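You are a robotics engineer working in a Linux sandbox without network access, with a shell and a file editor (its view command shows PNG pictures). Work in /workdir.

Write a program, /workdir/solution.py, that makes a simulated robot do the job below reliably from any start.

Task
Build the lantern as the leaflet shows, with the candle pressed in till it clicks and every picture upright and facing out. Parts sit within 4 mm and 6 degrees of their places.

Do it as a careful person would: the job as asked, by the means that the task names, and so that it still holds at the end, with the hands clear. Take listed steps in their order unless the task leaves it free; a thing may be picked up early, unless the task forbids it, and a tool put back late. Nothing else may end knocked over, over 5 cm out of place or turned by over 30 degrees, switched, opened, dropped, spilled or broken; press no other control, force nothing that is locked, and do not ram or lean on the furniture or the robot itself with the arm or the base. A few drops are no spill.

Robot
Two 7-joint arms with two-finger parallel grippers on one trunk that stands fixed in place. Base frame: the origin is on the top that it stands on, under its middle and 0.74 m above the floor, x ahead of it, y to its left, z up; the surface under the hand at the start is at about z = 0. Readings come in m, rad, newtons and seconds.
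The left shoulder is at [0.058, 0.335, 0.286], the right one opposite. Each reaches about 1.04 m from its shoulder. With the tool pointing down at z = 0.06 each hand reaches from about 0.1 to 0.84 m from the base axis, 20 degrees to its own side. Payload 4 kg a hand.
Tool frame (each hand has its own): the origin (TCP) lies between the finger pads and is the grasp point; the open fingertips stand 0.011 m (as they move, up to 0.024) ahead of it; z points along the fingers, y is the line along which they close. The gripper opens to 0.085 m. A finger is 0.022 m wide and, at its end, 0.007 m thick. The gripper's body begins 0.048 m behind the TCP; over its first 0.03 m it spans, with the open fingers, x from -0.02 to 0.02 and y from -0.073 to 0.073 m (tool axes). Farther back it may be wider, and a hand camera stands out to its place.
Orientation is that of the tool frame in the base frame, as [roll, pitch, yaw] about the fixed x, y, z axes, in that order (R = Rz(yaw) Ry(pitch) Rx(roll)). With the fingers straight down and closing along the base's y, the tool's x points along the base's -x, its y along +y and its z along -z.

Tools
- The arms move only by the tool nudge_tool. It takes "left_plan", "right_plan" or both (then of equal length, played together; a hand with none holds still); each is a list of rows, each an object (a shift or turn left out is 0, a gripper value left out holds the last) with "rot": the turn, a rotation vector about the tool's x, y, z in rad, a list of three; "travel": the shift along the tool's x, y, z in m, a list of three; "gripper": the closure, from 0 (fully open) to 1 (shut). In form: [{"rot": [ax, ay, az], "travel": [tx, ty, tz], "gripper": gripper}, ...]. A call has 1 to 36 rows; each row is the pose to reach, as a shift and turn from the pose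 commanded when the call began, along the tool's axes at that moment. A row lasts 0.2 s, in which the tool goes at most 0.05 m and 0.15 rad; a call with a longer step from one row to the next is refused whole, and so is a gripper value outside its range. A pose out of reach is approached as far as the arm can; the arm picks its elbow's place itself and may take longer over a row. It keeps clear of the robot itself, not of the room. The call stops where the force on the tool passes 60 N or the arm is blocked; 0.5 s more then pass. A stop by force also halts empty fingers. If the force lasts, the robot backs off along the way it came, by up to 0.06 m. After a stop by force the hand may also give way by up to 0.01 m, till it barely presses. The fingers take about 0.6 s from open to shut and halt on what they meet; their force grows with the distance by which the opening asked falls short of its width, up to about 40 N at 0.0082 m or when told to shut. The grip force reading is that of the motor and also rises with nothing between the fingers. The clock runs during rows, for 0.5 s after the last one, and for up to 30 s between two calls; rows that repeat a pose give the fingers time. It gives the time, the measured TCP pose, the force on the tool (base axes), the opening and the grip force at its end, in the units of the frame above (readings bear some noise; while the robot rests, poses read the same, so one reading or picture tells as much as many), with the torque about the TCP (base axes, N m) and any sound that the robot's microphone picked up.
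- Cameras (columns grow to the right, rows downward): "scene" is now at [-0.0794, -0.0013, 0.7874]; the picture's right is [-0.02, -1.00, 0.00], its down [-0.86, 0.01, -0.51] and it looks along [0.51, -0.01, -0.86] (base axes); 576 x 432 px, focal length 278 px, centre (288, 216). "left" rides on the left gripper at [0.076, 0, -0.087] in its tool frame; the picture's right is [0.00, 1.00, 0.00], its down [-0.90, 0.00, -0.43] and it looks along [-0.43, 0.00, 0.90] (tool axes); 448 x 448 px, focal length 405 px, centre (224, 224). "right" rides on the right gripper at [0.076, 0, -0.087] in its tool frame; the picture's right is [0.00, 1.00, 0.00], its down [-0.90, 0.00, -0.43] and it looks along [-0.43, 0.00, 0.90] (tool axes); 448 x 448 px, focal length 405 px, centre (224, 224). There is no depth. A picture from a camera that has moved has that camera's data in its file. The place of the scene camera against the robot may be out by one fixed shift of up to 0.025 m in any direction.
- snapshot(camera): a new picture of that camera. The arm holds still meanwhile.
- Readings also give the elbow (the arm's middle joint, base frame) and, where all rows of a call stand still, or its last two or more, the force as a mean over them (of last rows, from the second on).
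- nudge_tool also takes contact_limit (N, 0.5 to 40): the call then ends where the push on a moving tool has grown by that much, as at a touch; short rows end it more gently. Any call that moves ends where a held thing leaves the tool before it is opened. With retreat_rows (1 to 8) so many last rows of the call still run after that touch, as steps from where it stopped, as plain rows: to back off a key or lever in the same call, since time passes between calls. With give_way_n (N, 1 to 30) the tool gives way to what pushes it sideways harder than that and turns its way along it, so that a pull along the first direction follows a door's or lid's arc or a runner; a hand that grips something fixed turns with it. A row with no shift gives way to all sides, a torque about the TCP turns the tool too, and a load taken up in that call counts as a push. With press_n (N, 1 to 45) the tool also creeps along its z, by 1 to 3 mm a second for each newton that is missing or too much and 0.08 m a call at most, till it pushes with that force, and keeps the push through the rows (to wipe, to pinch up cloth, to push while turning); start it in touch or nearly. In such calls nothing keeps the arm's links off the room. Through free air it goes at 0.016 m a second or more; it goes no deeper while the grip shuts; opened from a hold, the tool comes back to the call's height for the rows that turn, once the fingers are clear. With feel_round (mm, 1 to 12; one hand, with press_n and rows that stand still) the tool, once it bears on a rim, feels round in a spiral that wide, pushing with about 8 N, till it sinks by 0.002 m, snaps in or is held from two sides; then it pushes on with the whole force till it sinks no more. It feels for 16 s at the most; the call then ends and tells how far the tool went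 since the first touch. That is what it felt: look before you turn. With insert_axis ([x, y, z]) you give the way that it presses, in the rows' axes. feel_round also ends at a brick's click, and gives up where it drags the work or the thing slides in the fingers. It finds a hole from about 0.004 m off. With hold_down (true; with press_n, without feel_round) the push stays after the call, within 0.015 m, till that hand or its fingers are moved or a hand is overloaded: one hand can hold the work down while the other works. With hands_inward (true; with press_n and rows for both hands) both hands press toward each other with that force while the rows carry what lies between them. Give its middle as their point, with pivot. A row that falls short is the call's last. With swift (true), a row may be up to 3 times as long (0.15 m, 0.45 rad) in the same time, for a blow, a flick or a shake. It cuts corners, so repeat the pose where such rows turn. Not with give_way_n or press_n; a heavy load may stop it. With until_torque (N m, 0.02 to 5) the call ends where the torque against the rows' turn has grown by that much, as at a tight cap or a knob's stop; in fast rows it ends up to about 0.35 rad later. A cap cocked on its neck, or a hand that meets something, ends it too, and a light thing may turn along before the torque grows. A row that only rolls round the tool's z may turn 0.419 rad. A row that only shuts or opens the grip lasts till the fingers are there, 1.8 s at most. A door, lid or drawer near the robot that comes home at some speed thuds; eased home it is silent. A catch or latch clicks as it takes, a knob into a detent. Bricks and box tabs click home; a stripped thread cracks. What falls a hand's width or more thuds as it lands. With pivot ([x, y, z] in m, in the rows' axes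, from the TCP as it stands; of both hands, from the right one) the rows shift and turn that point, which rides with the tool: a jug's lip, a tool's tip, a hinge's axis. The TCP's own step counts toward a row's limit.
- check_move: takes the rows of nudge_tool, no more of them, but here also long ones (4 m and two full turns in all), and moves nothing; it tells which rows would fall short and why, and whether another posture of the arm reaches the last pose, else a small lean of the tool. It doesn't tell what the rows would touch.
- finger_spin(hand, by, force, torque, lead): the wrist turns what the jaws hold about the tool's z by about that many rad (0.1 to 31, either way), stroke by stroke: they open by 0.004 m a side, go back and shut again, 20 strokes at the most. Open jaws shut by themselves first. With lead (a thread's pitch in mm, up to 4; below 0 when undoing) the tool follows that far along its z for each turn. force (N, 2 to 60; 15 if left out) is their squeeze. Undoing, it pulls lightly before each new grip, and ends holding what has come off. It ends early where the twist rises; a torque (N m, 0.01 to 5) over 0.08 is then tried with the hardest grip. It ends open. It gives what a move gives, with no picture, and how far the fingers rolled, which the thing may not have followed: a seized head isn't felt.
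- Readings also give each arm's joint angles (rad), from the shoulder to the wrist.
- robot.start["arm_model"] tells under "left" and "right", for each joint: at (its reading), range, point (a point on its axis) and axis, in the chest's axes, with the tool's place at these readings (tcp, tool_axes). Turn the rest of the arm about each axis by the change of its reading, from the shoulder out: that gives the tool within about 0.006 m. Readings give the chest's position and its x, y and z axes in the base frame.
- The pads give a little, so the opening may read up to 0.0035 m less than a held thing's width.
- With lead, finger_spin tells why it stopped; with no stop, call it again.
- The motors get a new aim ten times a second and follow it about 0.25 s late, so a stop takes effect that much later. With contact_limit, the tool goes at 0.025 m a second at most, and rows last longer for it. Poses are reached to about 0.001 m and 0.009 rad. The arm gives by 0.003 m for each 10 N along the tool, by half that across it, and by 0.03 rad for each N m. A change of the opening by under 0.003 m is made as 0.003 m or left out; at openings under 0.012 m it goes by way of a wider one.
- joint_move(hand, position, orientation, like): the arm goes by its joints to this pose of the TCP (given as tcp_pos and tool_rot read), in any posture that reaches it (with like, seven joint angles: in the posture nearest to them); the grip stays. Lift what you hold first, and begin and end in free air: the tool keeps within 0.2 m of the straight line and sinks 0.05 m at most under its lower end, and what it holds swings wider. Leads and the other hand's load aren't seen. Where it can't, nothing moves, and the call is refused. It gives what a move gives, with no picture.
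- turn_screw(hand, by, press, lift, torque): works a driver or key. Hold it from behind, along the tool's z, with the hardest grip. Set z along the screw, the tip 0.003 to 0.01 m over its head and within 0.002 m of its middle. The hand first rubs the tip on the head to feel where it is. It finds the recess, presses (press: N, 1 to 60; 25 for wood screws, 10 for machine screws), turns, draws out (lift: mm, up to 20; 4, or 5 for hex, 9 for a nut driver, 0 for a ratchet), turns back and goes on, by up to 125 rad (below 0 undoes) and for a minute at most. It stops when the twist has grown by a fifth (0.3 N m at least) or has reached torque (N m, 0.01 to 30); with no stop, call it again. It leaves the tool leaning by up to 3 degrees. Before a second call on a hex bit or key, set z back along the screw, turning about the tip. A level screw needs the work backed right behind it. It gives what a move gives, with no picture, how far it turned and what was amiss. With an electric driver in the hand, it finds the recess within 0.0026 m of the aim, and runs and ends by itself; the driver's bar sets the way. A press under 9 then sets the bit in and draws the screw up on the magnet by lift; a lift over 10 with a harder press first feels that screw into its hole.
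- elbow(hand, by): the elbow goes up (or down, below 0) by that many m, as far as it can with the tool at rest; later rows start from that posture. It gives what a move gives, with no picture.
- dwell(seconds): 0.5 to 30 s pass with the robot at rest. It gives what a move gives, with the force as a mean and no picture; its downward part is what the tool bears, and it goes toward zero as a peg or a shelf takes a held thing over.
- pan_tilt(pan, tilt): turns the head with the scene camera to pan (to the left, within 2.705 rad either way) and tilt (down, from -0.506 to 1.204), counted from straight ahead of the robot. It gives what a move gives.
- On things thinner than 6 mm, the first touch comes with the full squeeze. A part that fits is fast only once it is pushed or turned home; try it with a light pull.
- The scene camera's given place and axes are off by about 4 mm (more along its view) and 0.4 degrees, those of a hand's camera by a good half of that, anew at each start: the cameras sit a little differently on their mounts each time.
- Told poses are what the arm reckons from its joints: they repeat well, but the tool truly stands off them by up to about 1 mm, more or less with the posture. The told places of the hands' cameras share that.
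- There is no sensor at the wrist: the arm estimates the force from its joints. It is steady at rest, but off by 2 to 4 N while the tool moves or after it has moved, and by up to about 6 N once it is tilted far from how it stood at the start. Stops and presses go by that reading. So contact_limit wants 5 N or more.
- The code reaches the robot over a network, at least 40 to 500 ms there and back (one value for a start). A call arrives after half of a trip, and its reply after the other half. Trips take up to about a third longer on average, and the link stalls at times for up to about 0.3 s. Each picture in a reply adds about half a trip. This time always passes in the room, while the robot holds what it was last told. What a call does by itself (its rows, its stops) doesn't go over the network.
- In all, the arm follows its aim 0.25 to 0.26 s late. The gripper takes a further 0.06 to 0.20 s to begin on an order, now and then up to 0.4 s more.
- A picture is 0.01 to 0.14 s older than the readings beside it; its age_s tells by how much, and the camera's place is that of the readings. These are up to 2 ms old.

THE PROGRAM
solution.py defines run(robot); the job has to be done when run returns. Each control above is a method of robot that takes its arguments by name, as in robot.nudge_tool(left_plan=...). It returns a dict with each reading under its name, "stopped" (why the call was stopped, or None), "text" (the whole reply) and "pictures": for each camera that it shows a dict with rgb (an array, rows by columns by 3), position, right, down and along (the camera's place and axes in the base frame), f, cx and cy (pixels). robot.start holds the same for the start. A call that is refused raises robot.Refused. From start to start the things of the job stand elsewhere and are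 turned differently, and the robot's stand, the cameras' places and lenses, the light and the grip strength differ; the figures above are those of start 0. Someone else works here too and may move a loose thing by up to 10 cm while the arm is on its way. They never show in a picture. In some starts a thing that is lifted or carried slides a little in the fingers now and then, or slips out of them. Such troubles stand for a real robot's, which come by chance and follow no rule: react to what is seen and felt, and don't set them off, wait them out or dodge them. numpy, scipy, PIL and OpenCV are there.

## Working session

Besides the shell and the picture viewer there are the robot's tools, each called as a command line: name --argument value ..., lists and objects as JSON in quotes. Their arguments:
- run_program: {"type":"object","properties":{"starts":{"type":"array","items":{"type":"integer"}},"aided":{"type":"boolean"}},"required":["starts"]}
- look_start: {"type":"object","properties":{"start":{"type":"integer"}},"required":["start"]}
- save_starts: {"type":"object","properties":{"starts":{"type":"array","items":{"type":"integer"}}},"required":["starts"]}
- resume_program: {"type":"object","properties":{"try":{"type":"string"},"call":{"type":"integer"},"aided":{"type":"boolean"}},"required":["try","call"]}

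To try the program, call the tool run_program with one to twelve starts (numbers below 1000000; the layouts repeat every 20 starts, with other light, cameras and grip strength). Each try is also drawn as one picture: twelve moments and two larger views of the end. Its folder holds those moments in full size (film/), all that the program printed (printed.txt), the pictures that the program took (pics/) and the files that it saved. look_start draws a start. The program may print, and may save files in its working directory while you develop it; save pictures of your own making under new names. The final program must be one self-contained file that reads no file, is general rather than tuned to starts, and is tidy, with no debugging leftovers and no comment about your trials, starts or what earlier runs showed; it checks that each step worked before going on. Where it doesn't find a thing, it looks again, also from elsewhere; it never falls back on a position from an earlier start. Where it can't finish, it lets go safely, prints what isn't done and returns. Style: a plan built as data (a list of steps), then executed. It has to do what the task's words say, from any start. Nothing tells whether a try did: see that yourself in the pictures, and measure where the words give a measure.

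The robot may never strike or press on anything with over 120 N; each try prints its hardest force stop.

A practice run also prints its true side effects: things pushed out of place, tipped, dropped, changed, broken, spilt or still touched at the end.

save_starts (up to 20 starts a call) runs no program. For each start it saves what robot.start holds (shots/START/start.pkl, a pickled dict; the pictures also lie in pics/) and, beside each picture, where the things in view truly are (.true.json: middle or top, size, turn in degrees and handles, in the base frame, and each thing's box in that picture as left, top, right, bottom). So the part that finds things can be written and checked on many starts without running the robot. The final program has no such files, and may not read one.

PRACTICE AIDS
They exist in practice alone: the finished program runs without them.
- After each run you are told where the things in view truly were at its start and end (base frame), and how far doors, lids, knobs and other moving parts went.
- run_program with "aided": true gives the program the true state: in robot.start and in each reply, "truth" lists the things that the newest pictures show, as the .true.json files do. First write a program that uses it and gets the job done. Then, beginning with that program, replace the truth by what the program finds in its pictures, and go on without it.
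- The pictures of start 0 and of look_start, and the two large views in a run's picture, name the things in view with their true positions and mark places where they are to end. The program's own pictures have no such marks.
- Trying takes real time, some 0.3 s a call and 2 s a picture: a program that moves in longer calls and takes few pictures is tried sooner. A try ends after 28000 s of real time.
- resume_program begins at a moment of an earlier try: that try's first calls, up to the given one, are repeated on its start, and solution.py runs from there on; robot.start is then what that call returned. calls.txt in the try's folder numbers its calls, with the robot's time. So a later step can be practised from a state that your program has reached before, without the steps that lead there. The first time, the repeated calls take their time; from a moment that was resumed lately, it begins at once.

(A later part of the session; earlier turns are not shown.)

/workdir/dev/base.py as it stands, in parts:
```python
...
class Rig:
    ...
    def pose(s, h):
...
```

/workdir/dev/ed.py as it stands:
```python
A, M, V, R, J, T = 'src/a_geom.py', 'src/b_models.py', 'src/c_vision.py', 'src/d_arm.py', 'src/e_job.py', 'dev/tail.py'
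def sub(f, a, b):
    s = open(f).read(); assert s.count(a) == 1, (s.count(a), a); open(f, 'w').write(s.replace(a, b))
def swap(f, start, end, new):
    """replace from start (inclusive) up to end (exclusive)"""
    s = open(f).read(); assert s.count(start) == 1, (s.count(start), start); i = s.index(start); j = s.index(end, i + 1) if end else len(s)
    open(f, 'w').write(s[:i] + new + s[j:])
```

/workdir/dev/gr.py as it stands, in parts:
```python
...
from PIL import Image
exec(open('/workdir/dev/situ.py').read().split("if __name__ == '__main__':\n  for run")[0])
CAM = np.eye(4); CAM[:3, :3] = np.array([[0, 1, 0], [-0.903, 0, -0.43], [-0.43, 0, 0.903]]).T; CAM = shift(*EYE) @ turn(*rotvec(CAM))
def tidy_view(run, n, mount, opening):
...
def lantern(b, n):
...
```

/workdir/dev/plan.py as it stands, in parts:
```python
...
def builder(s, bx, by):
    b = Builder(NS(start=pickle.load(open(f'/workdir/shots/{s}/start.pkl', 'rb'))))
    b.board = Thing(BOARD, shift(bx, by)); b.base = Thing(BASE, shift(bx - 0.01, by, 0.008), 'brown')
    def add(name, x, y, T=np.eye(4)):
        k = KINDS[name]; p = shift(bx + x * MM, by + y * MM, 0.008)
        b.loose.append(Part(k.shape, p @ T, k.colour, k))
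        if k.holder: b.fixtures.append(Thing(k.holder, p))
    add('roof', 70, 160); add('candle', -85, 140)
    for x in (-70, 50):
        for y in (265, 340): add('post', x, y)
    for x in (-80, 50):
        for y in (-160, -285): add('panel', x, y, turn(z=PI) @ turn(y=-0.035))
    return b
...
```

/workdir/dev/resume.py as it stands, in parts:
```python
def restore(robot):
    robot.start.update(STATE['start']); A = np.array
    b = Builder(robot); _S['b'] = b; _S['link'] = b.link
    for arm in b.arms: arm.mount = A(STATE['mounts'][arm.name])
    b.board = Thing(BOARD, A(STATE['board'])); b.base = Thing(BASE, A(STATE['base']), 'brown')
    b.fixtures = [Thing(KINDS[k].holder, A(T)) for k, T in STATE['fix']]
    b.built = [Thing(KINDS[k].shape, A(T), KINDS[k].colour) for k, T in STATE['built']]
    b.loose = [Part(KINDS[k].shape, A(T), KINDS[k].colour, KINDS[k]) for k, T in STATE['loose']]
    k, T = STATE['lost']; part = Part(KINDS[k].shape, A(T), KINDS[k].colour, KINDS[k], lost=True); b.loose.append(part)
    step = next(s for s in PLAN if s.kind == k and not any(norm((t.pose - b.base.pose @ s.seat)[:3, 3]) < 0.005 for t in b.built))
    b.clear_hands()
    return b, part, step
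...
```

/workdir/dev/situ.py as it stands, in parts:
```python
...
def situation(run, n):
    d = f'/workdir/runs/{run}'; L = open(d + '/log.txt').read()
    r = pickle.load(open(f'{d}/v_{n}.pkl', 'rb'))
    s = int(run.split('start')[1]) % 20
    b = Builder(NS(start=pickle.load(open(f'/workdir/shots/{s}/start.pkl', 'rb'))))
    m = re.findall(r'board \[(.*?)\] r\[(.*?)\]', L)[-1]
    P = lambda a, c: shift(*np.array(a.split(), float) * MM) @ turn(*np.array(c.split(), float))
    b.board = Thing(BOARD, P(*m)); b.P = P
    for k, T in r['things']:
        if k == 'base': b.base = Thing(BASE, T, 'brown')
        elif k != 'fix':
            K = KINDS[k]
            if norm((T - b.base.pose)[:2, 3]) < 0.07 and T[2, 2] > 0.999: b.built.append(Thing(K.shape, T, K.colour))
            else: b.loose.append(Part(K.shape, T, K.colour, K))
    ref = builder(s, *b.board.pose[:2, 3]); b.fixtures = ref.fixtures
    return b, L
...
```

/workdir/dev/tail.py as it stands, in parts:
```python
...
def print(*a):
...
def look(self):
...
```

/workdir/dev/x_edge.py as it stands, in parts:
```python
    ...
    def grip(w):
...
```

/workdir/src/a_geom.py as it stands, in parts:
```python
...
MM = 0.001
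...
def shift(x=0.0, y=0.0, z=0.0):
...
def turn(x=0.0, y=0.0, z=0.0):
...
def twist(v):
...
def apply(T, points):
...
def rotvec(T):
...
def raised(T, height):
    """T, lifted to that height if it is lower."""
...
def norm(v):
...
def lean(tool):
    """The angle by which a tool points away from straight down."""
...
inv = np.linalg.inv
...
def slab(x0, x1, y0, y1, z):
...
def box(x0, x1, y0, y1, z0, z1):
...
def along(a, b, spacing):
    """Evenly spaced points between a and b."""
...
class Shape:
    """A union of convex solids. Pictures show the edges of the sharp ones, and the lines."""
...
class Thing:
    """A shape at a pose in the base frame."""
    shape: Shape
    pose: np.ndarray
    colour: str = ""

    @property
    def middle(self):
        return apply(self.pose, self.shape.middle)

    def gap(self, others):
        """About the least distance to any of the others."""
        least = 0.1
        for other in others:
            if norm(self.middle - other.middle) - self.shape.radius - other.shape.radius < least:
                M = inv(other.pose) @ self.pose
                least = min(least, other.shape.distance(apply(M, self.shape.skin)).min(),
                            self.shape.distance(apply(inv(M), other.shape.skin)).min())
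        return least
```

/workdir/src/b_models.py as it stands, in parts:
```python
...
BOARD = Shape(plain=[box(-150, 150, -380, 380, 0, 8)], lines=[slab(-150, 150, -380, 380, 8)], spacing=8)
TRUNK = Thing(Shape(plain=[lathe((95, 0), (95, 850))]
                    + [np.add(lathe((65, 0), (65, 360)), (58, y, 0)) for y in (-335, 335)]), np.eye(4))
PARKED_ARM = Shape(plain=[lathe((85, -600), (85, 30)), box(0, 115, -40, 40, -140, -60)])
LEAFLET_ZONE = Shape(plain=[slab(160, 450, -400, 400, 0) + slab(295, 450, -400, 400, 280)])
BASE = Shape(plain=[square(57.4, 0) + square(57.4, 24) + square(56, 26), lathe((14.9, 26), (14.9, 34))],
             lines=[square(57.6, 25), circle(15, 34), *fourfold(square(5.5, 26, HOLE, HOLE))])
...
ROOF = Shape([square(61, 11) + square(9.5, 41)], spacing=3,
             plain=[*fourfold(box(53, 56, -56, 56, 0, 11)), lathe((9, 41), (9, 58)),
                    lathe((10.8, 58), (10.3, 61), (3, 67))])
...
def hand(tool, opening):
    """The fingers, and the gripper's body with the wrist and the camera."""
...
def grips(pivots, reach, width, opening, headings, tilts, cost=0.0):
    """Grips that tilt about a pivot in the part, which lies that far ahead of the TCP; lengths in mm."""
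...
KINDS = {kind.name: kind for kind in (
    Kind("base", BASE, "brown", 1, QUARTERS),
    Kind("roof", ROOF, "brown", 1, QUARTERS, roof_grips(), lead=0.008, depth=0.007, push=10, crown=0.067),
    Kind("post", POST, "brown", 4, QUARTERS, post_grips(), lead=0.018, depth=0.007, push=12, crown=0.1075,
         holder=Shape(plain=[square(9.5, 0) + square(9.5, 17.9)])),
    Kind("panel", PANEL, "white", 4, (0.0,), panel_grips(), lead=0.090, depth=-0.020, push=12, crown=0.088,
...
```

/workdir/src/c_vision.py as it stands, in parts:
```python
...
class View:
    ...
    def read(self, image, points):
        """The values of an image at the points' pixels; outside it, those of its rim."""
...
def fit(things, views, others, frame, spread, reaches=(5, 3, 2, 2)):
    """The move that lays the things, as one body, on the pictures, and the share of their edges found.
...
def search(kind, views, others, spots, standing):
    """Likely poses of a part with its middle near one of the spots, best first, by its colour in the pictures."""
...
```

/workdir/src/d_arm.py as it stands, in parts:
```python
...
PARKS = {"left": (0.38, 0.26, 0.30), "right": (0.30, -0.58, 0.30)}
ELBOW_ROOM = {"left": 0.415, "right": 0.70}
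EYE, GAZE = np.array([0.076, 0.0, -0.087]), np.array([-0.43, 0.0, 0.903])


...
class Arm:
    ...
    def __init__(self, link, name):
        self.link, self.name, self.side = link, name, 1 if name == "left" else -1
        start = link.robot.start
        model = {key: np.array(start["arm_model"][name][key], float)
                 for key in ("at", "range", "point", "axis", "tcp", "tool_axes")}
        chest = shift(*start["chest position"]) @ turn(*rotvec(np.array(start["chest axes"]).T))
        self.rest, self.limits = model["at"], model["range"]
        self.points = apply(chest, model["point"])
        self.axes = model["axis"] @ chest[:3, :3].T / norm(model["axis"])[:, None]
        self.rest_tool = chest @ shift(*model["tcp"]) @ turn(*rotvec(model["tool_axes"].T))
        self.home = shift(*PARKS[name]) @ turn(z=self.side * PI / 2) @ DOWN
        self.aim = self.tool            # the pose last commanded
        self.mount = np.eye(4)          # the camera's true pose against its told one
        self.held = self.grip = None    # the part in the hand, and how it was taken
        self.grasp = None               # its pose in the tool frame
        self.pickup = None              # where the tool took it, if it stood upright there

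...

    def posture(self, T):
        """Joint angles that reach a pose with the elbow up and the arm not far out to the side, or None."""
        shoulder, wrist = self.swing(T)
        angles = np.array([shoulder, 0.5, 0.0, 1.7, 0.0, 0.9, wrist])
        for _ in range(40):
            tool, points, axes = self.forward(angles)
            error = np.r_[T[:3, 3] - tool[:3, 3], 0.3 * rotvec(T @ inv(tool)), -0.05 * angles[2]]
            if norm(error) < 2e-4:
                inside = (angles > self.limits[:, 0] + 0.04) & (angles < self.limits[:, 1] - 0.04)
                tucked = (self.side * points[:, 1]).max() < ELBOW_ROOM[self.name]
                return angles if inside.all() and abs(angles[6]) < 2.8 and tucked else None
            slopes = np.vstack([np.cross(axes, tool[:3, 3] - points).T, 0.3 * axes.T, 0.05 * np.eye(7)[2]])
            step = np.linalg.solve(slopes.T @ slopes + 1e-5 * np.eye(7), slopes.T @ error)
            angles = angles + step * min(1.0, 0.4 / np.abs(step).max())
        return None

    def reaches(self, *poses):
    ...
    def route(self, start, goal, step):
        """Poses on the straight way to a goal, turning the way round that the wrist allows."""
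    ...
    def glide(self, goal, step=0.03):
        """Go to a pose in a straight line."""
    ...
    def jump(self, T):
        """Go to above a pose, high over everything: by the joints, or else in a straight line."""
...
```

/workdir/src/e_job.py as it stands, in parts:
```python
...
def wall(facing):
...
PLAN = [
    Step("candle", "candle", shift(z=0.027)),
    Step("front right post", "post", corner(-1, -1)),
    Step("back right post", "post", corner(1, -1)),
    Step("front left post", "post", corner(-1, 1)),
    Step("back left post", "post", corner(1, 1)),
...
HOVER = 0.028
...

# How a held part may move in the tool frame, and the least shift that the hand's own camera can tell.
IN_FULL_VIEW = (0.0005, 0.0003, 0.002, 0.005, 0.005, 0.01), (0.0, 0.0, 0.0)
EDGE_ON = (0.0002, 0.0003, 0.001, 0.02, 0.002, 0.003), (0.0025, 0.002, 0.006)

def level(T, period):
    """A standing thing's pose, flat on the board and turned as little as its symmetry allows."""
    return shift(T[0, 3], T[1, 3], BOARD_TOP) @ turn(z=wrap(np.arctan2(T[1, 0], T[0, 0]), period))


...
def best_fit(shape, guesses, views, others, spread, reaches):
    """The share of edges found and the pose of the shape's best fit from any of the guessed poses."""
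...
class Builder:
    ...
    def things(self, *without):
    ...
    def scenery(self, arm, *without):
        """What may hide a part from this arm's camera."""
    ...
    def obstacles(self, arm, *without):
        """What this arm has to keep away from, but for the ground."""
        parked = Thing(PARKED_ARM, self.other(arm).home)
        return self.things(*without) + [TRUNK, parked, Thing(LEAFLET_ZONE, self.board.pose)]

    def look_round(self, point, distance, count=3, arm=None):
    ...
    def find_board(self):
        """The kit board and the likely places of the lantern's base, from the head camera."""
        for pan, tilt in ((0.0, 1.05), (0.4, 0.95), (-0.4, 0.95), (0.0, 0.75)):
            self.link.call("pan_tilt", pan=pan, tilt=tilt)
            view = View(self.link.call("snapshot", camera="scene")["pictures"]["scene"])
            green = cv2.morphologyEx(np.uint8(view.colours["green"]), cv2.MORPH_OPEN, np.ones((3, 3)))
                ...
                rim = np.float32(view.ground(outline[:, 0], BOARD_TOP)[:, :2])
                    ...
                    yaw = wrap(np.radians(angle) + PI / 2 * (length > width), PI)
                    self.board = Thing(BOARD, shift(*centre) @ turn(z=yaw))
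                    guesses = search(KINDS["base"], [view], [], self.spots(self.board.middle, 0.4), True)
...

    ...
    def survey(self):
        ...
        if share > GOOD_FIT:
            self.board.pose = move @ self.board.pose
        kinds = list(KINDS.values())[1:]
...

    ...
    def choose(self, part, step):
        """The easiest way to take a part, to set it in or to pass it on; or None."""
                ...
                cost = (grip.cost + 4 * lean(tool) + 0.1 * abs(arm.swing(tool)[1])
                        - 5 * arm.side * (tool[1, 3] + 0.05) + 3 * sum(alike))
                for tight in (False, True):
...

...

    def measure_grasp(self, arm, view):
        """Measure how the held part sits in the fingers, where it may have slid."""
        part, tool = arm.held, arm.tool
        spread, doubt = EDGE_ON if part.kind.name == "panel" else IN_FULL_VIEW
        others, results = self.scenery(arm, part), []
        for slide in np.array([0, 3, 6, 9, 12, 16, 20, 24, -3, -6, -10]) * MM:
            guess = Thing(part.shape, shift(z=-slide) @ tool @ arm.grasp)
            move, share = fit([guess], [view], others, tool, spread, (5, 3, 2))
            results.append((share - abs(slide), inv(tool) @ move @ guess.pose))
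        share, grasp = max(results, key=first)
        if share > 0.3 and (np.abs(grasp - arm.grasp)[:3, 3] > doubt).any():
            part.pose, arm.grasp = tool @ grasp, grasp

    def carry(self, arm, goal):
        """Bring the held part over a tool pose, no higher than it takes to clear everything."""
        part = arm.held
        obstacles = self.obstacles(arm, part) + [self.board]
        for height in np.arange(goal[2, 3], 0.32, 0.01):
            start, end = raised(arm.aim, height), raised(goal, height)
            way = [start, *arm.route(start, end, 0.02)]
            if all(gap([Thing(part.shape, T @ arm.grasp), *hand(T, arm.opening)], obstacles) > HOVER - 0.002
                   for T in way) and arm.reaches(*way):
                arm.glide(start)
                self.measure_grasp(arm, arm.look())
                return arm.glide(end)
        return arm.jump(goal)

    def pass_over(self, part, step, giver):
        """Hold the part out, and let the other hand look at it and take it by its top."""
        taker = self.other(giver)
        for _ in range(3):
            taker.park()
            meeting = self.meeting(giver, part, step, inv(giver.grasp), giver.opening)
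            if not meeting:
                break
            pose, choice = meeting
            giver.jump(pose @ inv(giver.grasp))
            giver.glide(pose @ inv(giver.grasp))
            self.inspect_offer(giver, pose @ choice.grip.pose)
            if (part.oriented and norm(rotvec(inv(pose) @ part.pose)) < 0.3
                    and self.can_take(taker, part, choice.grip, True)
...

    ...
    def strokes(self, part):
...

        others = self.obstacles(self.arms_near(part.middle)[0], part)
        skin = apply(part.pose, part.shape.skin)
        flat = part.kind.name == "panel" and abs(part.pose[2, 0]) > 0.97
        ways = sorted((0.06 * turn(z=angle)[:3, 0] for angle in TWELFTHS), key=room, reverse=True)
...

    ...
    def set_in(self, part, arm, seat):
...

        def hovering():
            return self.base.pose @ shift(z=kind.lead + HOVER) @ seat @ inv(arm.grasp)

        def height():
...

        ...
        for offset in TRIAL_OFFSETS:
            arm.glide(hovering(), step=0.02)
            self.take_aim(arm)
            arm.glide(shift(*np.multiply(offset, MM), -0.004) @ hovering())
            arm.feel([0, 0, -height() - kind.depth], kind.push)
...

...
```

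```bash
cd /workdir; python - <<'E'
import re,glob,numpy as np
for f in sorted(glob.glob('/workdir/runs/0*/log.txt')):
    kind=None; prev=None
    for l in open(f):
        m=re.search(r' take (\w+) ',l)
        if m: kind=m.group(1); gl=re.search(r'glean (\S+) w (\S+)',l); gl=gl.groups() if gl else ''; prev=None
        m=re.search(r'grasp (\d+) (\S+) foot \[(.*?)\] d \[(.*?)\] \[(.*?)\]( \| true-est \[(.*?)\] tilt (\S+) yaw (\S+))?',l)
        if m:
            d=np.array(m[4].split(),float); te=np.array(m[7].split(),float) if m[7] else np.zeros(3)
            if np.linalg.norm(d)>3.5 or np.linalg.norm(te)>3.5:
                print(f.split('/')[-2],kind,gl,m[1],m[2],'d',d,'rot',m[5],'t-e',m[7],'tilt',m[8],'yaw',m[9])
E
```

```text
008_start0 panel  051 0.5 d [-0.4  1.8 -0.7] rot -6.6 -0.4 -5.6 t-e -2.  -0.5 -4.3 tilt 0 yaw 89.0
008_start0 panel  052 0.69 d [ 0.7 -0.1 -1.4] rot  8.5  1.9 -2.5 t-e -2.2 -0.3 -5.7 tilt 1 yaw 89.0
008_start0 panel  053 0.62 d [ 0.2 -0.3  4.5] rot -1.5 -0.9  4.  t-e -1.1 -1.4 -1.3 tilt 0 yaw 90.0
008_start0 panel  059 0.61 d [ 0.1  1.8 13.3] rot -2.4  1.2  4.8 t-e -1.2 -0.9 11.9 tilt 1 yaw -90.0
008_start0 panel  060 0.68 d [  0.5  -0.9 -12.3] rot  6.1  1.4 -3.9 t-e -1.5  0.5  0.2 tilt 0 yaw 180.0
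008_start0 panel  061 0.76 d [-0.1 -0.3 -6.1] rot  1.  -1.8  3.2 t-e -0.9  0.9 -5.6 tilt 0 yaw 179.0
008_start0 panel  062 0.6 d [ 0.2 -0.3  2.4] rot -1.1 -0.4 -1.5 t-e -0.9  1.  -3.4 tilt 0 yaw 179.0
008_start0 panel  065 0.71 d [ 0.5 -0.  -2.6] rot 1.4 1.1 3.6 t-e  0.1  1.6 -4.  tilt 3 yaw -90.0
008_start0 panel  070 0.72 d [-0.4 -0.1 -3.7] rot  3.  -0.9  5.5 t-e  0.3  0.9 -3.8 tilt 3 yaw -90.0
009_start14 candle  017 0.8 d [ 0.3 -0.2 -0.4] rot  2.4 -2.   0.6 t-e -0.1 -5.5 -0.7 tilt 0 yaw -90.0
009_start14 candle  018 0.82 d [-0.3  0.5  0.2] rot 2.1 1.6 0.7 t-e  3.8 -4.1 -0.9 tilt 0 yaw -45.0
009_start14 candle  025 0.83 d [ 0.2 -0.5 -0. ] rot -0.1 -0.7 -0.4 t-e  0.2 -5.6 -0.8 tilt 0 yaw -90.0
009_start14 candle  026 0.81 d [-0.3  0.1 -0.5] rot  0.3 -0.3  0.3 t-e  4.2 -4.1 -1.1 tilt 0 yaw -45.0
009_start14 candle  027 0.82 d [ 0.6  0.  -0.1] rot  0.5 -0.4  0.4 t-e  4.1 -4.  -0.8 tilt 0 yaw -45.0
009_start14 candle  028 0.81 d [-0.6  0.2 -0.9] rot  1.1 -5.4  0.1 t-e  3.7 -4.3 -1.5 tilt 0 yaw -45.0
009_start14 candle  029 0.81 d [0.6 0.5 0.2] rot  0.4 -1.   0.  t-e  3.9 -3.6 -0.9 tilt 0 yaw -45.0
009_start14 candle  030 0.8 d [-1.2 -0.5  0. ] rot -1.8 -7.7 -0.1 t-e  4.5 -3.9 -1.  tilt 0 yaw -45.0
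009_start14 candle  031 0.79 d [-0.2 -0.4  0.2] rot  0.5 -3.1  0.3 t-e  4.6 -4.3 -0.6 tilt 1 yaw -45.0
009_start14 candle  032 0.8 d [ 0.4  0.4 -0.7] rot  2.6 -1.1  0.7 t-e  4.1 -3.9 -1.  tilt 0 yaw -45.0
009_start14 candle  033 0.8 d [0.1 0.3 0. ] rot -1.2 -0.6  0.2 t-e  4.1 -4.1 -0.9 tilt 0 yaw -45.0
009_start14 candle  034 0.83 d [-0.7 -0.3 -0.5] rot -0.2 -3.7  0.3 t-e  3.9 -3.8 -0.9 tilt 1 yaw -45.0
009_start14 candle  035 0.81 d [ 0.5 -0.1 -0.1] rot -0.8 -2.1 -0.  t-e  4.  -3.8 -1.3 tilt 0 yaw -44.0
009_start14 candle  036 0.82 d [-0.3  0.2 -1.1] rot  2.4 -6.1  0.7 t-e  3.7 -4.1 -0.6 tilt 0 yaw -44.0
009_start14 candle  037 0.81 d [-0.2  0.3  0.1] rot  0.4 -0.9  0.6 t-e  4.  -3.6 -1.  tilt 1 yaw -45.0
009_start14 candle  038 0.8 d [-0.1 -0.2 -0.6] rot -2.7 -3.5 -0.3 t-e  3.7 -3.3 -0.9 tilt 0 yaw -45.0
009_start14 candle  039 0.79 d [ 0.1 -0.1  0.3] rot -1.5  1.1  0.1 t-e  4.7 -4.2 -0.3 tilt 1 yaw -45.0
009_start5 panel  060 0 d [0. 0. 0.] rot 0. 0. 0. t-e -0.5 -0.8 -5.6 tilt 0 yaw -180.0
009_start5 panel  061 0 d [0. 0. 0.] rot 0. 0. 0. t-e -0.6 -0.3 -5.8 tilt 0 yaw -180.0
009_start5 panel  062 0 d [0. 0. 0.] rot 0. 0. 0. t-e -0.  -0.6 -5.3 tilt 0 yaw -180.0
009_start5 panel  120 0 d [0. 0. 0.] rot  0. -0.  0. t-e -0.   0.4 -6.2 tilt 0 yaw 90.0
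015_start6 panel  043 0 d [0. 0. 0.] rot -0.  0.  0. t-e  -0.6  -1.2 -19.9 tilt 2 yaw -90.0
015_start6 panel  044 0 d [0. 0. 0.] rot -0.  0.  0. t-e   0.1   0.7 -19.6 tilt 0 yaw 90.0
015_start6 panel  045 0 d [0. 0. 0.] rot -0.  0.  0. t-e   0.1   0.4 -19.5 tilt 0 yaw 90.0
015_start6 panel  046 0 d [0. 0. 0.] rot -0.  0.  0. t-e  -0.    0.  -19.4 tilt 0 yaw 90.0
016_start3 panel  399 0 d [0. 0. 0.] rot  0. -0.  0. t-e  0.3  3.3 -3.  tilt 2 yaw -90.0
016_start3 panel  400 0 d [0. 0. 0.] rot  0. -0.  0. t-e -0.1  3.  -3.  tilt 2 yaw -90.0
016_start3 panel  401 0 d [0. 0. 0.] rot  0. -0.  0. t-e  0.1  2.8 -2.7 tilt 3 yaw -90.0
016_start3 panel  402 0 d [0. 0. 0.] rot  0. -0.  0. t-e  0.2  2.5 -3.5 tilt 2 yaw -90.0
016_start3 panel  404 0 d [0. 0. 0.] rot  0. -0.  0. t-e  0.2  2.5 -3.1 tilt 2 yaw -90.0
016_start3 panel  405 0 d [0. 0. 0.] rot  0. -0.  0. t-e  0.3  2.4 -3.6 tilt 3 yaw -90.0
016_start3 panel  406 0 d [0. 0. 0.] rot  0. -0.  0. t-e -0.2  2.5 -3.5 tilt 2 yaw -90.0
016_start3 panel  407 0 d [0. 0. 0.] rot  0. -0.  0. t-e  0.5  2.2 -3.6 tilt 3 yaw -90.0
016_start3 panel  408 0 d [0. 0. 0.] rot  0. -0.  0. t-e  0.3  2.8 -3.2 tilt 2 yaw -90.0
016_start3 panel  409 0 d [0. 0. 0.] rot  0. -0.  0. t-e  0.5  2.4 -3.7 tilt 3 yaw -90.0
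016_start3 panel  410 0 d [0. 0. 0.] rot  0. -0.  0. t-e  0.4  2.5 -2.7 tilt 2 yaw -90.0
016_start3 panel  411 0 d [0. 0. 0.] rot  0. -0.  0. t-e  0.1  2.3 -3.5 tilt 2 yaw -90.0
018_start23 panel ('0.0', '0.0027') 051 0 d [0. 0. 0.] rot  0. -0. -0. t-e  -1.9  -0.2 -20.  tilt 2 yaw -91.0
018_start23 panel ('0.0', '0.0027') 052 0 d [0. 0. 0.] rot  0. -0. -0. t-e  -1.    0.4 -19.8 tilt 1 yaw 90.0
018_start23 panel ('0.0', '0.0027') 053 0 d [0. 0. 0.] rot  0. -0. -0. t-e  -1.4   0.1 -19.7 tilt 1 yaw 90.0
018_start23 panel ('0.0', '0.0027') 054 0 d [0. 0. 0.] rot  0. -0. -0. t-e  -1.4  -0.4 -20.1 tilt 0 yaw 90.0
018_start23 panel ('0.0', '0.0027') 068 0 d [0. 0. 0.] rot  0. -0. -0. t-e -1.4 -0.5 -6.  tilt 0 yaw 0.0
018_start23 panel ('0.0', '0.0027') 069 0 d [0. 0. 0.] rot  0. -0. -0. t-e -1.7 -0.2 -6.1 tilt 0 yaw 0.0
018_start23 panel ('0.0', '0.0027') 070 0 d [0. 0. 0.] rot  0. -0. -0. t-e -1.3 -0.8 -6.2 tilt 0 yaw 0.0
019_start28 panel ('0.0', '0.0028') 091 0 d [0. 0. 0.] rot -0. -0.  0. t-e  0.4 -0.6 -5.7 tilt 2 yaw -90.0
019_start30 panel ('0.0', '0.0029') 083 0 d [0. 0. 0.] rot  0. -0. -0. t-e  0.5 -0.6 -6.2 tilt 0 yaw 0.0
019_start30 panel ('0.0', '0.0029') 084 0 d [0. 0. 0.] rot  0. -0. -0. t-e -0.   0.  -6.3 tilt 0 yaw 0.0
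019_start30 panel ('0.0', '0.0029') 085 0 d [0. 0. 0.] rot  0. -0. -0. t-e  0.2  0.3 -6.4 tilt 0 yaw 0.0
026_start31 panel ('0.0', '0.0029') 034 0.87 d [ 0.1 -0.4 -6. ] rot -0.1 -0.1  0.7 t-e  0.1  0.2 -6.1 tilt 0 yaw -90.0
027_start35 panel ('0.0', '0.0028') 068 0.56 d [ 0.1  1.7 23. ] rot -1.8  0.  -2.3 t-e -0.4 -0.3 23.9 tilt 2 yaw -90.0
027_start35 panel ('0.0', '0.0028') 069 0.7 d [  0.   -1.5 -10.1] rot -0.1 -0.  -2.8 t-e  0.3  1.3 13.3 tilt 0 yaw 90.0
027_start35 panel ('0.0', '0.0028') 070 0.75 d [  0.1  -0.  -11.9] rot 5.5 0.3 1.5 t-e 0.4 0.7 0.6 tilt 0 yaw 90.0
027_start37 panel ('0.0', '0.0028') 074 0.81 d [0. 0. 0.] rot -0.  0.  0. t-e  0.4  0.2 -6.1 tilt 0 yaw 90.0
027_start37 panel ('0.0', '0.0028') 075 0.81 d [0. 0. 0.] rot -0.  0.  0. t-e  0.5  0.5 -6.3 tilt 0 yaw 90.0
027_start37 roof ('0.0', '0.0216') 135 0.58 d [  1.1   0.4 -10.4] rot -2.   4.1 -1.4 t-e  -1.5  -1.7 -10.6 tilt 2 yaw 90.0
027_start37 roof ('0.0', '0.0216') 136 0.42 d [-0.5 -0.9  2.6] rot 10.  -6.3 -2.3 t-e -0.7 -2.  -7.8 tilt 3 yaw 90.0
027_start37 roof ('0.0', '0.0216') 137 0.69 d [-1.1 -1.5  8. ] rot 10.2 -7.2  5.1 t-e  1.1 -0.8  0.3 tilt 0 yaw 91.0
028_start43 panel ('0.12', '0.0029') 082 0.61 d [-0.7 -0.9 -6.2] rot  4.4 -0.2  1.2 t-e -0.6 -0.6 -6.3 tilt 0 yaw -180.0
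028_start43 panel ('0.12', '0.0029') 083 0.56 d [0. 0. 0.] rot  0.  0. -0. t-e -0.9 -1.2 -6.8 tilt 0 yaw -180.0
028_start43 panel ('0.0', '0.0029') 086 0.68 d [ 0.1 -0.5 -6.5] rot -0.6 -0.2 -2.2 t-e -0.3  0.2 -6.7 tilt 2 yaw -90.0
028_start43 panel ('0.0', '0.0029') 087 0.65 d [0. 0. 0.] rot 0. 0. 0. t-e  0.3 -0.1 -6.8 tilt 0 yaw 0.0
028_start43 panel ('0.0', '0.0029') 088 0.68 d [0. 0. 0.] rot 0. 0. 0. t-e -0.2 -0.1 -6.4 tilt 0 yaw 0.0
028_start44 panel ('0.0', '0.0029') 069 0.72 d [ 0.1 -0.7 12.1] rot  0.2  0.1 -0.9 t-e -0.  -0.3 -4.8 tilt 2 yaw -90.0
028_start44 panel ('0.0', '0.0029') 070 0.56 d [-0.   2.6 24. ] rot -17.4   0.   -0.5 t-e  0.5 -1.1 16.4 tilt 0 yaw 0.0
028_start44 panel ('0.0', '0.0029') 071 0.64 d [ -0.   -0.3 -10.7] rot 8.3 0.2 1.  t-e  0.6 -0.5  6.1 tilt 1 yaw 0.0
028_start45 panel ('0.12', '0.0026') 075 0.92 d [0. 0. 0.] rot -0.  0.  0. t-e  0.1  1.1 -3.9 tilt 0 yaw -90.0
028_start45 panel ('0.12', '0.0026') 082 0.93 d [0. 0. 0.] rot -0.  0.  0. t-e  0.3  1.6 -4.  tilt 6 yaw -90.0
028_start45 panel ('0.12', '0.0026') 083 0.94 d [0. 0. 0.] rot -0.  0.  0. t-e  0.1  1.2 -4.1 tilt 0 yaw -90.0
028_start45 panel ('0.12', '0.0026') 084 0.94 d [0. 0. 0.] rot -0.  0.  0. t-e -0.4  0.8 -3.9 tilt 0 yaw -90.0
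028_start46 panel ('0.0', '0.0027') 056 0.63 d [-0.  -0.1 -6.1] rot -5.4 -0.3  2.1 t-e -0.   0.8 -6.7 tilt 0 yaw 180.0
028_start46 panel ('0.0', '0.0027') 057 0.69 d [0. 0. 0.] rot  0.  0. -0. t-e  0.9  0.1 -6.3 tilt 0 yaw 180.0
028_start46 panel ('0.25', '0.0027') 063 0.75 d [-1.4 -1.1 -6.7] rot  2.6 -0.  12.8 t-e  0.3 -0.5 -7.3 tilt 0 yaw 0.0
028_start46 panel ('0.25', '0.0027') 067 0.68 d [0. 0. 0.] rot -0.  0. -0. t-e  1.8  1.5 -7.1 tilt 14 yaw 90.0
028_start46 panel ('0.25', '0.0027') 068 0.74 d [0. 0. 0.] rot -0.  0. -0. t-e  0.2 -0.5 -7.2 tilt 0 yaw 1.0
028_start46 panel ('0.25', '0.0027') 069 0.76 d [0. 0. 0.] rot -0.  0. -0. t-e  0.1 -0.3 -6.8 tilt 0 yaw 1.0
032_start102 panel ('0.0', '0.0026') 067 0.77 d [0. 0. 0.] rot  0. -0. -0. t-e  1.1 -0.2 -4.2 tilt 0 yaw 180.0
032_start102 panel ('0.0', '0.0026') 068 0.76 d [0. 0. 0.] rot  0. -0. -0. t-e  1.2  0.3 -3.9 tilt 0 yaw -180.0
```

```bash
cd /workdir; python - <<'E'
import re,glob,numpy as np,collections
S=collections.defaultdict(list)
for f in sorted(glob.glob('/workdir/runs/0[123]*/log.txt')):
    if f.split('/')[-2][:3]<'018': continue
    kind=None
    for l in open(f):
        m=re.search(r' take (\w+) ',l)
        if m: kind=m.group(1); gl=re.search(r'glean (\S+) w (\S+)',l); gl=float(gl[1]) if gl else 0
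        m=re.search(r'grasp (\d+) (\S+) foot',l)
        if m and kind!='panel': S[kind,gl>0.3].append((float(m[2]),f.split('/')[-2],m[1],gl))
for k,v in S.items():
    v.sort(); print(k,len(v),np.percentile([x[0] for x in v],[5,25,50]),v[:8])
E
cat > tmp/g2.py <<'E'
exec(open('/workdir/dev/gr.py').read())
b = builder(2, .295, -.04); others = [b.base, *lantern(b, 9), *b.fixtures]
mount = twist([-0.0001, -0.0009, 0.0012, -0.004, -0.001, 0.002])
grasp0 = inv(KINDS['roof'].grips[0].pose); grasp0 = inv([g for g in KINDS['roof'].grips if lean(g.pose) < 0.01][0].pose)
for n in ('379', '381', '383', '386', '392', '417', '478', '480'):
    v = tidy_view('029_start102', n, mount, 0.0216); tool = v.arm.tool; res = []
    for slide in np.array([0, 3, 6, 9, 12, 16, 20, 24, -3, -6, -10]) * MM:
        guess = Thing(ROOF, shift(z=-slide) @ tool @ grasp0)
        res.append(round(fit([guess], [v], others, tool, IN_FULL_VIEW[0], (5, 3, 2))[1], 2))
    t = time.time()
    guesses = [shift(z=-s) @ tool @ turn(x=a) @ turn(y=c) @ turn(z=d) @ grasp0 for s in (0, 0.02) for a in (-0.2, 0, 0.2) for c in (-0.2, 0, 0.2) for d in (-0.25, 0, 0.25)]
    s, P = best_fit(ROOF, guesses, [v], others, [0.003] * 3 + [0.1] * 3, (20, 14, 9, 5, 3, 2))
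    g = inv(tool) @ P
    print(n, res, '| wide', round(s, 2), np.round((g - grasp0)[:3, 3] * 1000, 1), np.round(rotvec(g @ inv(grasp0)), 2), round(time.time() - t, 1))
E
python tmp/g2.py
cat > tmp/g3.py <<'E'
exec(open('/workdir/dev/plan.py').read().split("if __name__")[0])
for s, bx, by in ((0, .345, -.04), (1, .345, .01), (3, .345, -.14), (6, .345, -.09), (5, .295, -.04)):
    b = builder(s, bx, by); out = []
    for step in PLAN:
        part = min((p for p in b.loose if p.kind.name == step.kind), key=lambda p: (p.lost, norm(p.middle - b.base.middle)))
        if step.kind == 'panel':
            c = b.choose(part, step)
            out.append(f"({part.pose[0,3]:.2f},{part.pose[1,3]:.2f}) {c.arm.name[0]} c{c.grip.cost:.1f} l{lean(c.grip.pose):.2f} tcp{np.round(c.grip.pose[1:3,3]*1000)}")
        b.loose.remove(part); b.built.append(Thing(part.shape, b.base.pose @ step.seat, part.colour))
    print(bx, by, ' | '.join(out))
E
python tmp/g3.py
```

```text
('candle', False) 72 [0.6555 0.72   0.76  ] [(0.64, '027_start39', '032', 0.0), (0.64, '032_start102', '032', 0.0), (0.65, '018_start22', '018', 0.0), (0.65, '019_start30', '020', 0.0), (0.66, '019_start29', '018', 0.0), (0.66, '027_start39', '033', 0.0), (0.67, '018_start21', '018', 0.0), (0.69, '018_start26', '018', 0.0)]
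('post', False) 271 [0.64 0.7  0.74] [(0.56, '019_start30', '039', 0.0), (0.58, '019_start30', '029', 0.0), (0.59, '019_start30', '044', 0.0), (0.61, '019_start30', '034', 0.0), (0.62, '018_start23', '023', 0.0), (0.62, '019_start30', '040', 0.0), (0.62, '019_start30', '041', 0.0), (0.62, '027_start37', '055', 0.0)]
('roof', False) 63 [0.691 0.83  0.91 ] [(0.42, '027_start37', '136', 0.0), (0.58, '027_start37', '135', 0.0), (0.69, '027_start35', '124', 0.0), (0.69, '027_start37', '137', 0.0), (0.7, '027_start35', '123', 0.0), (0.76, '027_start35', '122', 0.0), (0.76, '028_start43', '105', 0.0), (0.79, '019_start32', '096', 0.0)]
('post', True) 3 [0.561 0.565 0.57 ] [(0.56, '018_start23', '037', 0.63), (0.57, '018_start23', '038', 0.63), (0.66, '018_start23', '036', 0.63)]
('candle', True) 3 [0.73 0.73 0.73] [(0.73, '027_start40', '030', 0.4), (0.73, '027_start40', '032', 0.4), (0.76, '027_start40', '031', 0.4)]
379 [0.1, 0.03, 0.07, 0.06, 0.1, 0.1, 0.04, 0.04, 0.09, 0.05, 0.03] | wide 0.84 [ 0.7 14.9 14.2] [-0.25 -0.01 -0.26] 2.3
381 [0.04, 0.04, 0.03, 0.04, 0.09, 0.09, 0.05, 0.05, 0.04, 0.05, 0.1] | wide 0.88 [ 0.6 14.8 14.3] [-0.24 -0.01 -0.26] 2.4
383 [0.04, 0.04, 0.03, 0.04, 0.09, 0.08, 0.05, 0.04, 0.05, 0.04, 0.1] | wide 0.89 [ 0.6 14.7 14.3] [-0.24 -0.01 -0.26] 2.8
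386 [0.04, 0.03, 0.03, 0.03, 0.03, 0.04, 0.05, 0.08, 0.04, 0.05, 0.22] | wide 0.72 [-0.1  1.9 14. ] [-0.04  0.01 -0.3 ] 2.7
392 [0.03, 0.03, 0.03, 0.03, 0.03, 0.03, 0.03, 0.03, 0.04, 0.04, 0.05] | wide 0.71 [-1.8  0.3 13.8] [-0.01 -0.01 -0.3 ] 2.7
417 [0.04, 0.04, 0.03, 0.03, 0.03, 0.04, 0.04, 0.09, 0.04, 0.05, 0.04] | wide 0.72 [-1.9 -0.1 13.8] [ 0.   -0.01 -0.29] 2.2
478 [0.31, 0.31, 0.07, 0.07, 0.05, 0.02, 0.01, 0.01, 0.32, 0.07, 0.06] | wide 0.94 [-6.9 -0.3  1. ] [ 0.   -0.12  0.  ] 2.2
480 [0.29, 0.29, 0.07, 0.06, 0.04, 0.01, 0.01, 0.01, 0.29, 0.08, 0.21] | wide 0.9 [-6.8 -0.2  0.9] [ 0.   -0.12  0.  ] 2.2
0.345 -0.04 (0.39,-0.20) r c0.0 l0.00 tcp[-0. 62.] | (0.26,-0.20) r c0.0 l0.00 tcp[-0. 62.] | (0.39,-0.33) r c0.0 l0.00 tcp[-0. 62.] | (0.26,-0.33) r c2.0 l0.12 tcp[-16.  94.]
0.345 0.01 (0.39,-0.15) r c0.0 l0.00 tcp[-0. 62.] | (0.26,-0.15) r c0.0 l0.00 tcp[-0. 62.] | (0.39,-0.28) r c0.0 l0.00 tcp[-0. 62.] | (0.26,-0.28) r c0.8 l0.12 tcp[-0. 78.]
0.345 -0.14 (0.39,-0.30) r c0.0 l0.00 tcp[-0. 62.] | (0.26,-0.30) r c0.0 l0.25 tcp[-1. 62.] | (0.39,-0.43) r c0.0 l0.00 tcp[ 0. 62.] | (0.26,-0.43) r c0.0 l0.00 tcp[-0. 62.]
0.345 -0.09 (0.39,-0.25) r c0.0 l0.00 tcp[-0. 62.] | (0.26,-0.25) r c0.8 l0.00 tcp[-0. 78.] | (0.39,-0.38) r c0.0 l0.00 tcp[ 0. 62.] | (0.26,-0.38) r c0.8 l0.12 tcp[ 0. 78.]
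0.295 -0.04 (0.34,-0.20) r c0.0 l0.00 tcp[-0. 62.] | (0.21,-0.20) l c0.0 l0.00 tcp[ 0. 62.] | (0.34,-0.33) r c0.0 l0.00 tcp[-0. 62.] | (0.21,-0.33) l c0.0 l0.12 tcp[-0. 62.]
```

```bash
cd /workdir; python - <<'E'
import sys; sys.path.insert(0,'dev')
from ed import *
# wall zone
sub(A, '''    def gap(self, others):
        """About the least distance to any of the others."""
        least = 0.1
        for other in others:
            if norm(self.middle - other.middle) - self.shape.radius - other.shape.radius < least:
                M = inv(other.pose) @ self.pose
                least = min(least, other.shape.distance(apply(M, self.shape.skin)).min(),
                            self.shape.distance(apply(inv(M), other.shape.skin)).min())
        return least
''', '''    @property
    def skin(self):
        return apply(self.pose, self.shape.skin)

    def distance(self, points):
        """About the least distance to any of the points."""
        return self.shape.distance(apply(inv(self.pose), points)).min()

    def gap(self, others):
        """About the least distance to any of the others."""
        least = 0.1
        for other in others:
            if norm(self.middle - other.middle) - self.shape.radius - other.shape.radius < least:
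                least = min(least, other.distance(self.skin), self.distance(other.skin))
        return least
''')
sub(M, '''LEAFLET_ZONE = Shape(plain=[slab(160, 450, -400, 400, 0) + slab(295, 450, -400, 400, 280)])
''', '''# Kept free round the board: the leaflet's place behind it, and the wall with its shelf to its left.
LEAFLET_ZONE = Shape(plain=[slab(160, 450, -400, 400, 0) + slab(295, 450, -400, 400, 280)])
WALL_ZONE = Shape(plain=[box(-500, 700, 615, 900, 0, 1000), box(-130, 700, 535, 900, 400, 550)])
''')
sub(R, '''ELBOW_ROOM = {"left": 0.415, "right": 0.70}
''', '''ELBOW_ROOM = {"left": 0.415, "right": 0.70}
LINK_RADIUS = 0.085
''')
sub(R, '''        self.aim = self.tool            # the pose last commanded
''', '''        self.aim = self.tool            # the pose last commanded
        self.walls = []                 # what the forearm and the wrist keep away from
''')
sub(R, '''        """Joint angles that reach a pose with the elbow up and the arm not far out to the side, or None."""''',
       '''        """Joint angles that reach a pose with the elbow up and room for the arm, or None."""''')
sub(R, '''                tucked = (self.side * points[:, 1]).max() < ELBOW_ROOM[self.name]
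                return angles if inside.all() and abs(angles[6]) < 2.8 and tucked else None
''', '''                return angles if inside.all() and abs(angles[6]) < 2.8 and self.has_room(points) else None
''')
sub(R, '''    def posture(self, T):''', '''    def has_room(self, points):
        """Whether the arm, with its joints at these points, is not far out to the side and clear of the walls."""
        links = np.vstack([points[3:]] + [along(a, b, 0.04) for a, b in zip(points[3:], points[4:])])
        return ((self.side * points[:, 1]).max() < ELBOW_ROOM[self.name]
                and all(wall.distance(links) > LINK_RADIUS for wall in self.walls))

    def posture(self, T):''')
sub(J, '''        return self.things(*without) + [TRUNK, parked, Thing(LEAFLET_ZONE, self.board.pose)]
''', '''        return self.things(*without) + [TRUNK, parked, Thing(LEAFLET_ZONE, self.board.pose), *arm.walls]

    def note_board(self, pose):
        self.board = Thing(BOARD, pose)
        for arm in self.arms:
            arm.walls = [Thing(WALL_ZONE, pose)]
''')
sub(J, 'self.board = Thing(BOARD, shift(*centre) @ turn(z=yaw))', 'self.note_board(shift(*centre) @ turn(z=yaw))')
sub(J, 'self.board.pose = move @ self.board.pose', 'self.note_board(move @ self.board.pose)')
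sub(J, '        skin = apply(part.pose, part.shape.skin)\n', '        skin = part.skin\n')
# grasp measurement
swap(J, '\n# How a held part may move in the tool frame', '\n\ndef level(', '')
swap(J, '    def measure_grasp(self, arm, view):', '    def pass_over(', '''    def measure_grasp(self, arm, view):
        """Measure how the held part sits in the fingers, where it may have slid or turned.

        The hand's camera sees a panel only edge-on, so room is left for a panel to have slid instead.
        """
        part, tool = arm.held, arm.tool
        if part.kind.name == "panel":
            return
        others, results = self.scenery(arm, part), []
        for slide in np.array([0, 3, 6, 9, 12, 16, 20, 24, -3, -6, -10]) * MM:
            guess = Thing(part.shape, shift(z=-slide) @ tool @ arm.grasp)
            move, share = fit([guess], [view], others, tool, [0.0005, 0.0003, 0.002, 0.005, 0.005, 0.01], (5, 3, 2))
            results.append((share - abs(slide), move @ guess.pose))
        if max(results, key=first)[0] < 0.6:
            guesses = [shift(z=-slide) @ tool @ turn(*angles) @ arm.grasp
                       for slide in (0, 0.02) for angles in itertools.product((0, 0.22, -0.22), repeat=3)]
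            share, pose = best_fit(part.shape, guesses, [view], others, [0.003] * 3 + [0.1] * 3, (20, 14, 9, 5, 3, 2))
            results += [(share - 0.15, pose)] * (share > 0.6)
        share, pose = max(results, key=first)
        if share > 0.3:
            part.pose, arm.grasp = pose, inv(tool) @ pose

    def low_way(self, arm, pose):
        """The ends of the lowest straight way on which the held part gets safely over a pose, or None."""
        part, goal = arm.held, pose @ inv(arm.grasp)
        obstacles = self.obstacles(arm, part) + [self.board]
        for height in np.arange(goal[2, 3], 0.32, 0.01):
            start, end = raised(arm.aim, height), raised(goal, height)
            way = [start, *arm.route(start, end, 0.02)]
            if all(gap([Thing(part.shape, T @ arm.grasp), *hand(T, arm.opening)], obstacles) > HOVER - 0.002
                   for T in way) and arm.reaches(*way):
                return start, end
        return None

    def carry(self, arm, pose):
        """Lift the held part, see how it sits in the fingers, and bring it over a pose."""
        way = self.low_way(arm, pose)
        if way:
            arm.glide(way[0])
        self.measure_grasp(arm, arm.look())
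        way = self.low_way(arm, pose)
        if not way:
            return arm.jump(pose @ inv(arm.grasp))
        if norm((way[0] - arm.aim)[:3, 3]) > 0.003:
            arm.glide(way[0])
        return arm.glide(way[1])

''')
sub(J, '''            return self.base.pose @ shift(z=kind.lead + HOVER) @ seat @ inv(arm.grasp)
''', '''            return self.base.pose @ shift(z=kind.lead + HOVER) @ seat
''')
sub(J, 'arm.glide(hovering(), step=0.02)', 'arm.glide(hovering() @ inv(arm.grasp), step=0.02)')
sub(J, '-0.004) @ hovering())', '-0.004) @ hovering() @ inv(arm.grasp))')
sub(J, '- 5 * arm.side * (tool[1, 3] + 0.05)', '- 2.5 * arm.side * (tool[1, 3] + 0.05)')
s=open('dev/plan.py').read().replace("b.board = Thing(BOARD, shift(bx, by));", "b.note_board(shift(bx, by));"); open('dev/plan.py','w').write(s)
s=open('dev/situ.py').read().replace("b.board = Thing(BOARD, P(*m));", "b.note_board(P(*m));"); open('dev/situ.py','w').write(s)
s=open('dev/resume.py').read().replace("b.board = Thing(BOARD, A(STATE['board']));", "b.note_board(A(STATE['board']));"); open('dev/resume.py','w').write(s)
E
./mk.sh; grep -n "^PASSING_COST" -A6 src/e_job.py; python tmp/g3.py; python dev/plan.py
```

```text
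1627 solution.py
58:PASSING_COST = 6
59-
60-
61-def level(T, period):
62-    """A standing thing's pose, flat on the board and turned as little as its symmetry allows."""
63-    return shift(T[0, 3], T[1, 3], BOARD_TOP) @ turn(z=wrap(np.arctan2(T[1, 0], T[0, 0]), period))
64-
0.345 -0.04 (0.39,-0.20) r c0.0 l0.00 tcp[-0. 62.] | (0.26,-0.20) r c0.0 l0.00 tcp[-0. 62.] | (0.39,-0.33) r c0.0 l0.00 tcp[-0. 62.] | (0.26,-0.33) l c0.0 l0.12 tcp[-0. 62.]
0.345 0.01 (0.39,-0.15) r c0.0 l0.00 tcp[-0. 62.] | (0.26,-0.15) r c0.0 l0.00 tcp[-0. 62.] | (0.39,-0.28) r c0.0 l0.00 tcp[-0. 62.] | (0.26,-0.28) l c0.0 l0.00 tcp[ 0. 62.]
0.345 -0.14 (0.39,-0.30) r c0.0 l0.00 tcp[-0. 62.] | (0.26,-0.30) l c0.0 l0.00 tcp[ 0. 62.] | (0.39,-0.43) r c0.0 l0.00 tcp[ 0. 62.] | (0.26,-0.43) r c0.0 l0.00 tcp[-0. 62.]
0.345 -0.09 (0.39,-0.25) r c0.0 l0.00 tcp[-0. 62.] | (0.26,-0.25) r c0.8 l0.00 tcp[-0. 78.] | (0.39,-0.38) r c0.0 l0.00 tcp[ 0. 62.] | (0.26,-0.38) r c0.8 l0.12 tcp[ 0. 78.]
0.295 -0.04 (0.34,-0.20) r c0.0 l0.00 tcp[-0. 62.] | (0.21,-0.20) l c0.0 l0.00 tcp[ 0. 62.] | (0.34,-0.33) r c0.0 l0.00 tcp[-0. 62.] | (0.21,-0.33) l c0.0 l0.12 tcp[-0. 62.]
0.345 -0.04 14 can(0.26,0.10) l 0.00 1.6>2.4 | pos(0.27,0.23) l 0.00 3.1>3.1 | pos(0.39,0.23) l 0.00 3.1>-0.0 | pos(0.27,0.30) l 0.12 3.1>1.6 | pos(0.39,0.30) l 0.00 3.1>1.6 | pan(0.39,-0.20) r 0.03 -1.6>1.6 | pan(0.26,-0.20) r 0.03 -1.6>3.1 | pan(0.39,-0.33) r 0.03 -1.6>-0.0 | pan(0.26,-0.33) l 0.12 1.6>1.6 | roo(0.41,0.12) l 0.00 3.1>1.6
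0.345 0.01 10 can(0.26,0.15) l 0.00 3.1>2.4 | pos(0.27,0.28) l 0.12 3.1>3.1 | pos(0.39,0.28) l 0.00 3.1>-0.0 | pos(0.27,0.35) l 0.12 3.1>1.6 | pos(0.39,0.35) l 0.00 3.1>1.6 | pan(0.39,-0.15) r 0.03 -1.6>1.6 | pan(0.26,-0.15) r 0.03 -1.6>3.1 | pan(0.39,-0.28) r 0.03 -1.6>-0.0 | pan(0.26,-0.28) l 0.03 1.6>1.6 | roo(0.41,0.17) l 0.00 3.1>1.6
0.345 -0.14 5 can(0.26,0.00) l 0.00 1.6>2.4 | pos(0.27,0.12) l 0.00 3.1>3.1 | pos(0.39,0.12) l 0.00 3.1>-0.0 | pos(0.27,0.20) l 0.00 3.1>1.6 | pos(0.39,0.20) l 0.00 3.1>1.6 | pan(0.39,-0.30) r 0.03 -1.6>1.6 | pan(0.26,-0.30) l 0.03 1.6>-0.0 | pan(0.39,-0.43) r 0.03 1.6>-3.1 | pan(0.26,-0.43) r 0.03 -1.6>-1.6 | roo(0.41,0.02) l 0.00 3.1>1.6
0.345 -0.09 7 can(0.26,0.05) l 0.00 1.6>2.4 | pos(0.27,0.18) l 0.00 3.1>3.1 | pos(0.39,0.18) l 0.00 3.1>-0.0 | pos(0.27,0.25) l 0.00 3.1>1.6 | pos(0.39,0.25) l 0.00 3.1>1.6 | pan(0.39,-0.25) r 0.03 -1.6>1.6 | pan(0.26,-0.25) r 0.03 -1.6>3.1 | pan(0.39,-0.38) r 0.03 1.6>-3.1 | pan(0.26,-0.38) r 0.12 1.6>1.6 | roo(0.41,0.07) l 0.00 3.1>1.6
0.295 -0.04 26 can(0.21,0.10) l 0.00 1.6>2.4 | pos(0.22,0.23) l 0.12 3.1>3.1 | pos(0.34,0.23) l 0.00 3.1>-0.0 | pos(0.22,0.30) r 0.00 -0.0>3.1 | pos(0.34,0.30) l 0.00 3.1>1.6 | pan(0.34,-0.20) r 0.03 -1.6>1.6 | pan(0.21,-0.20) l 0.03 1.6>-0.0 | pan(0.34,-0.33) r 0.03 -1.6>-0.0 | pan(0.21,-0.33) l 0.12 1.6>1.6 | roo(0.36,0.12) l 0.00 3.1>1.6
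```

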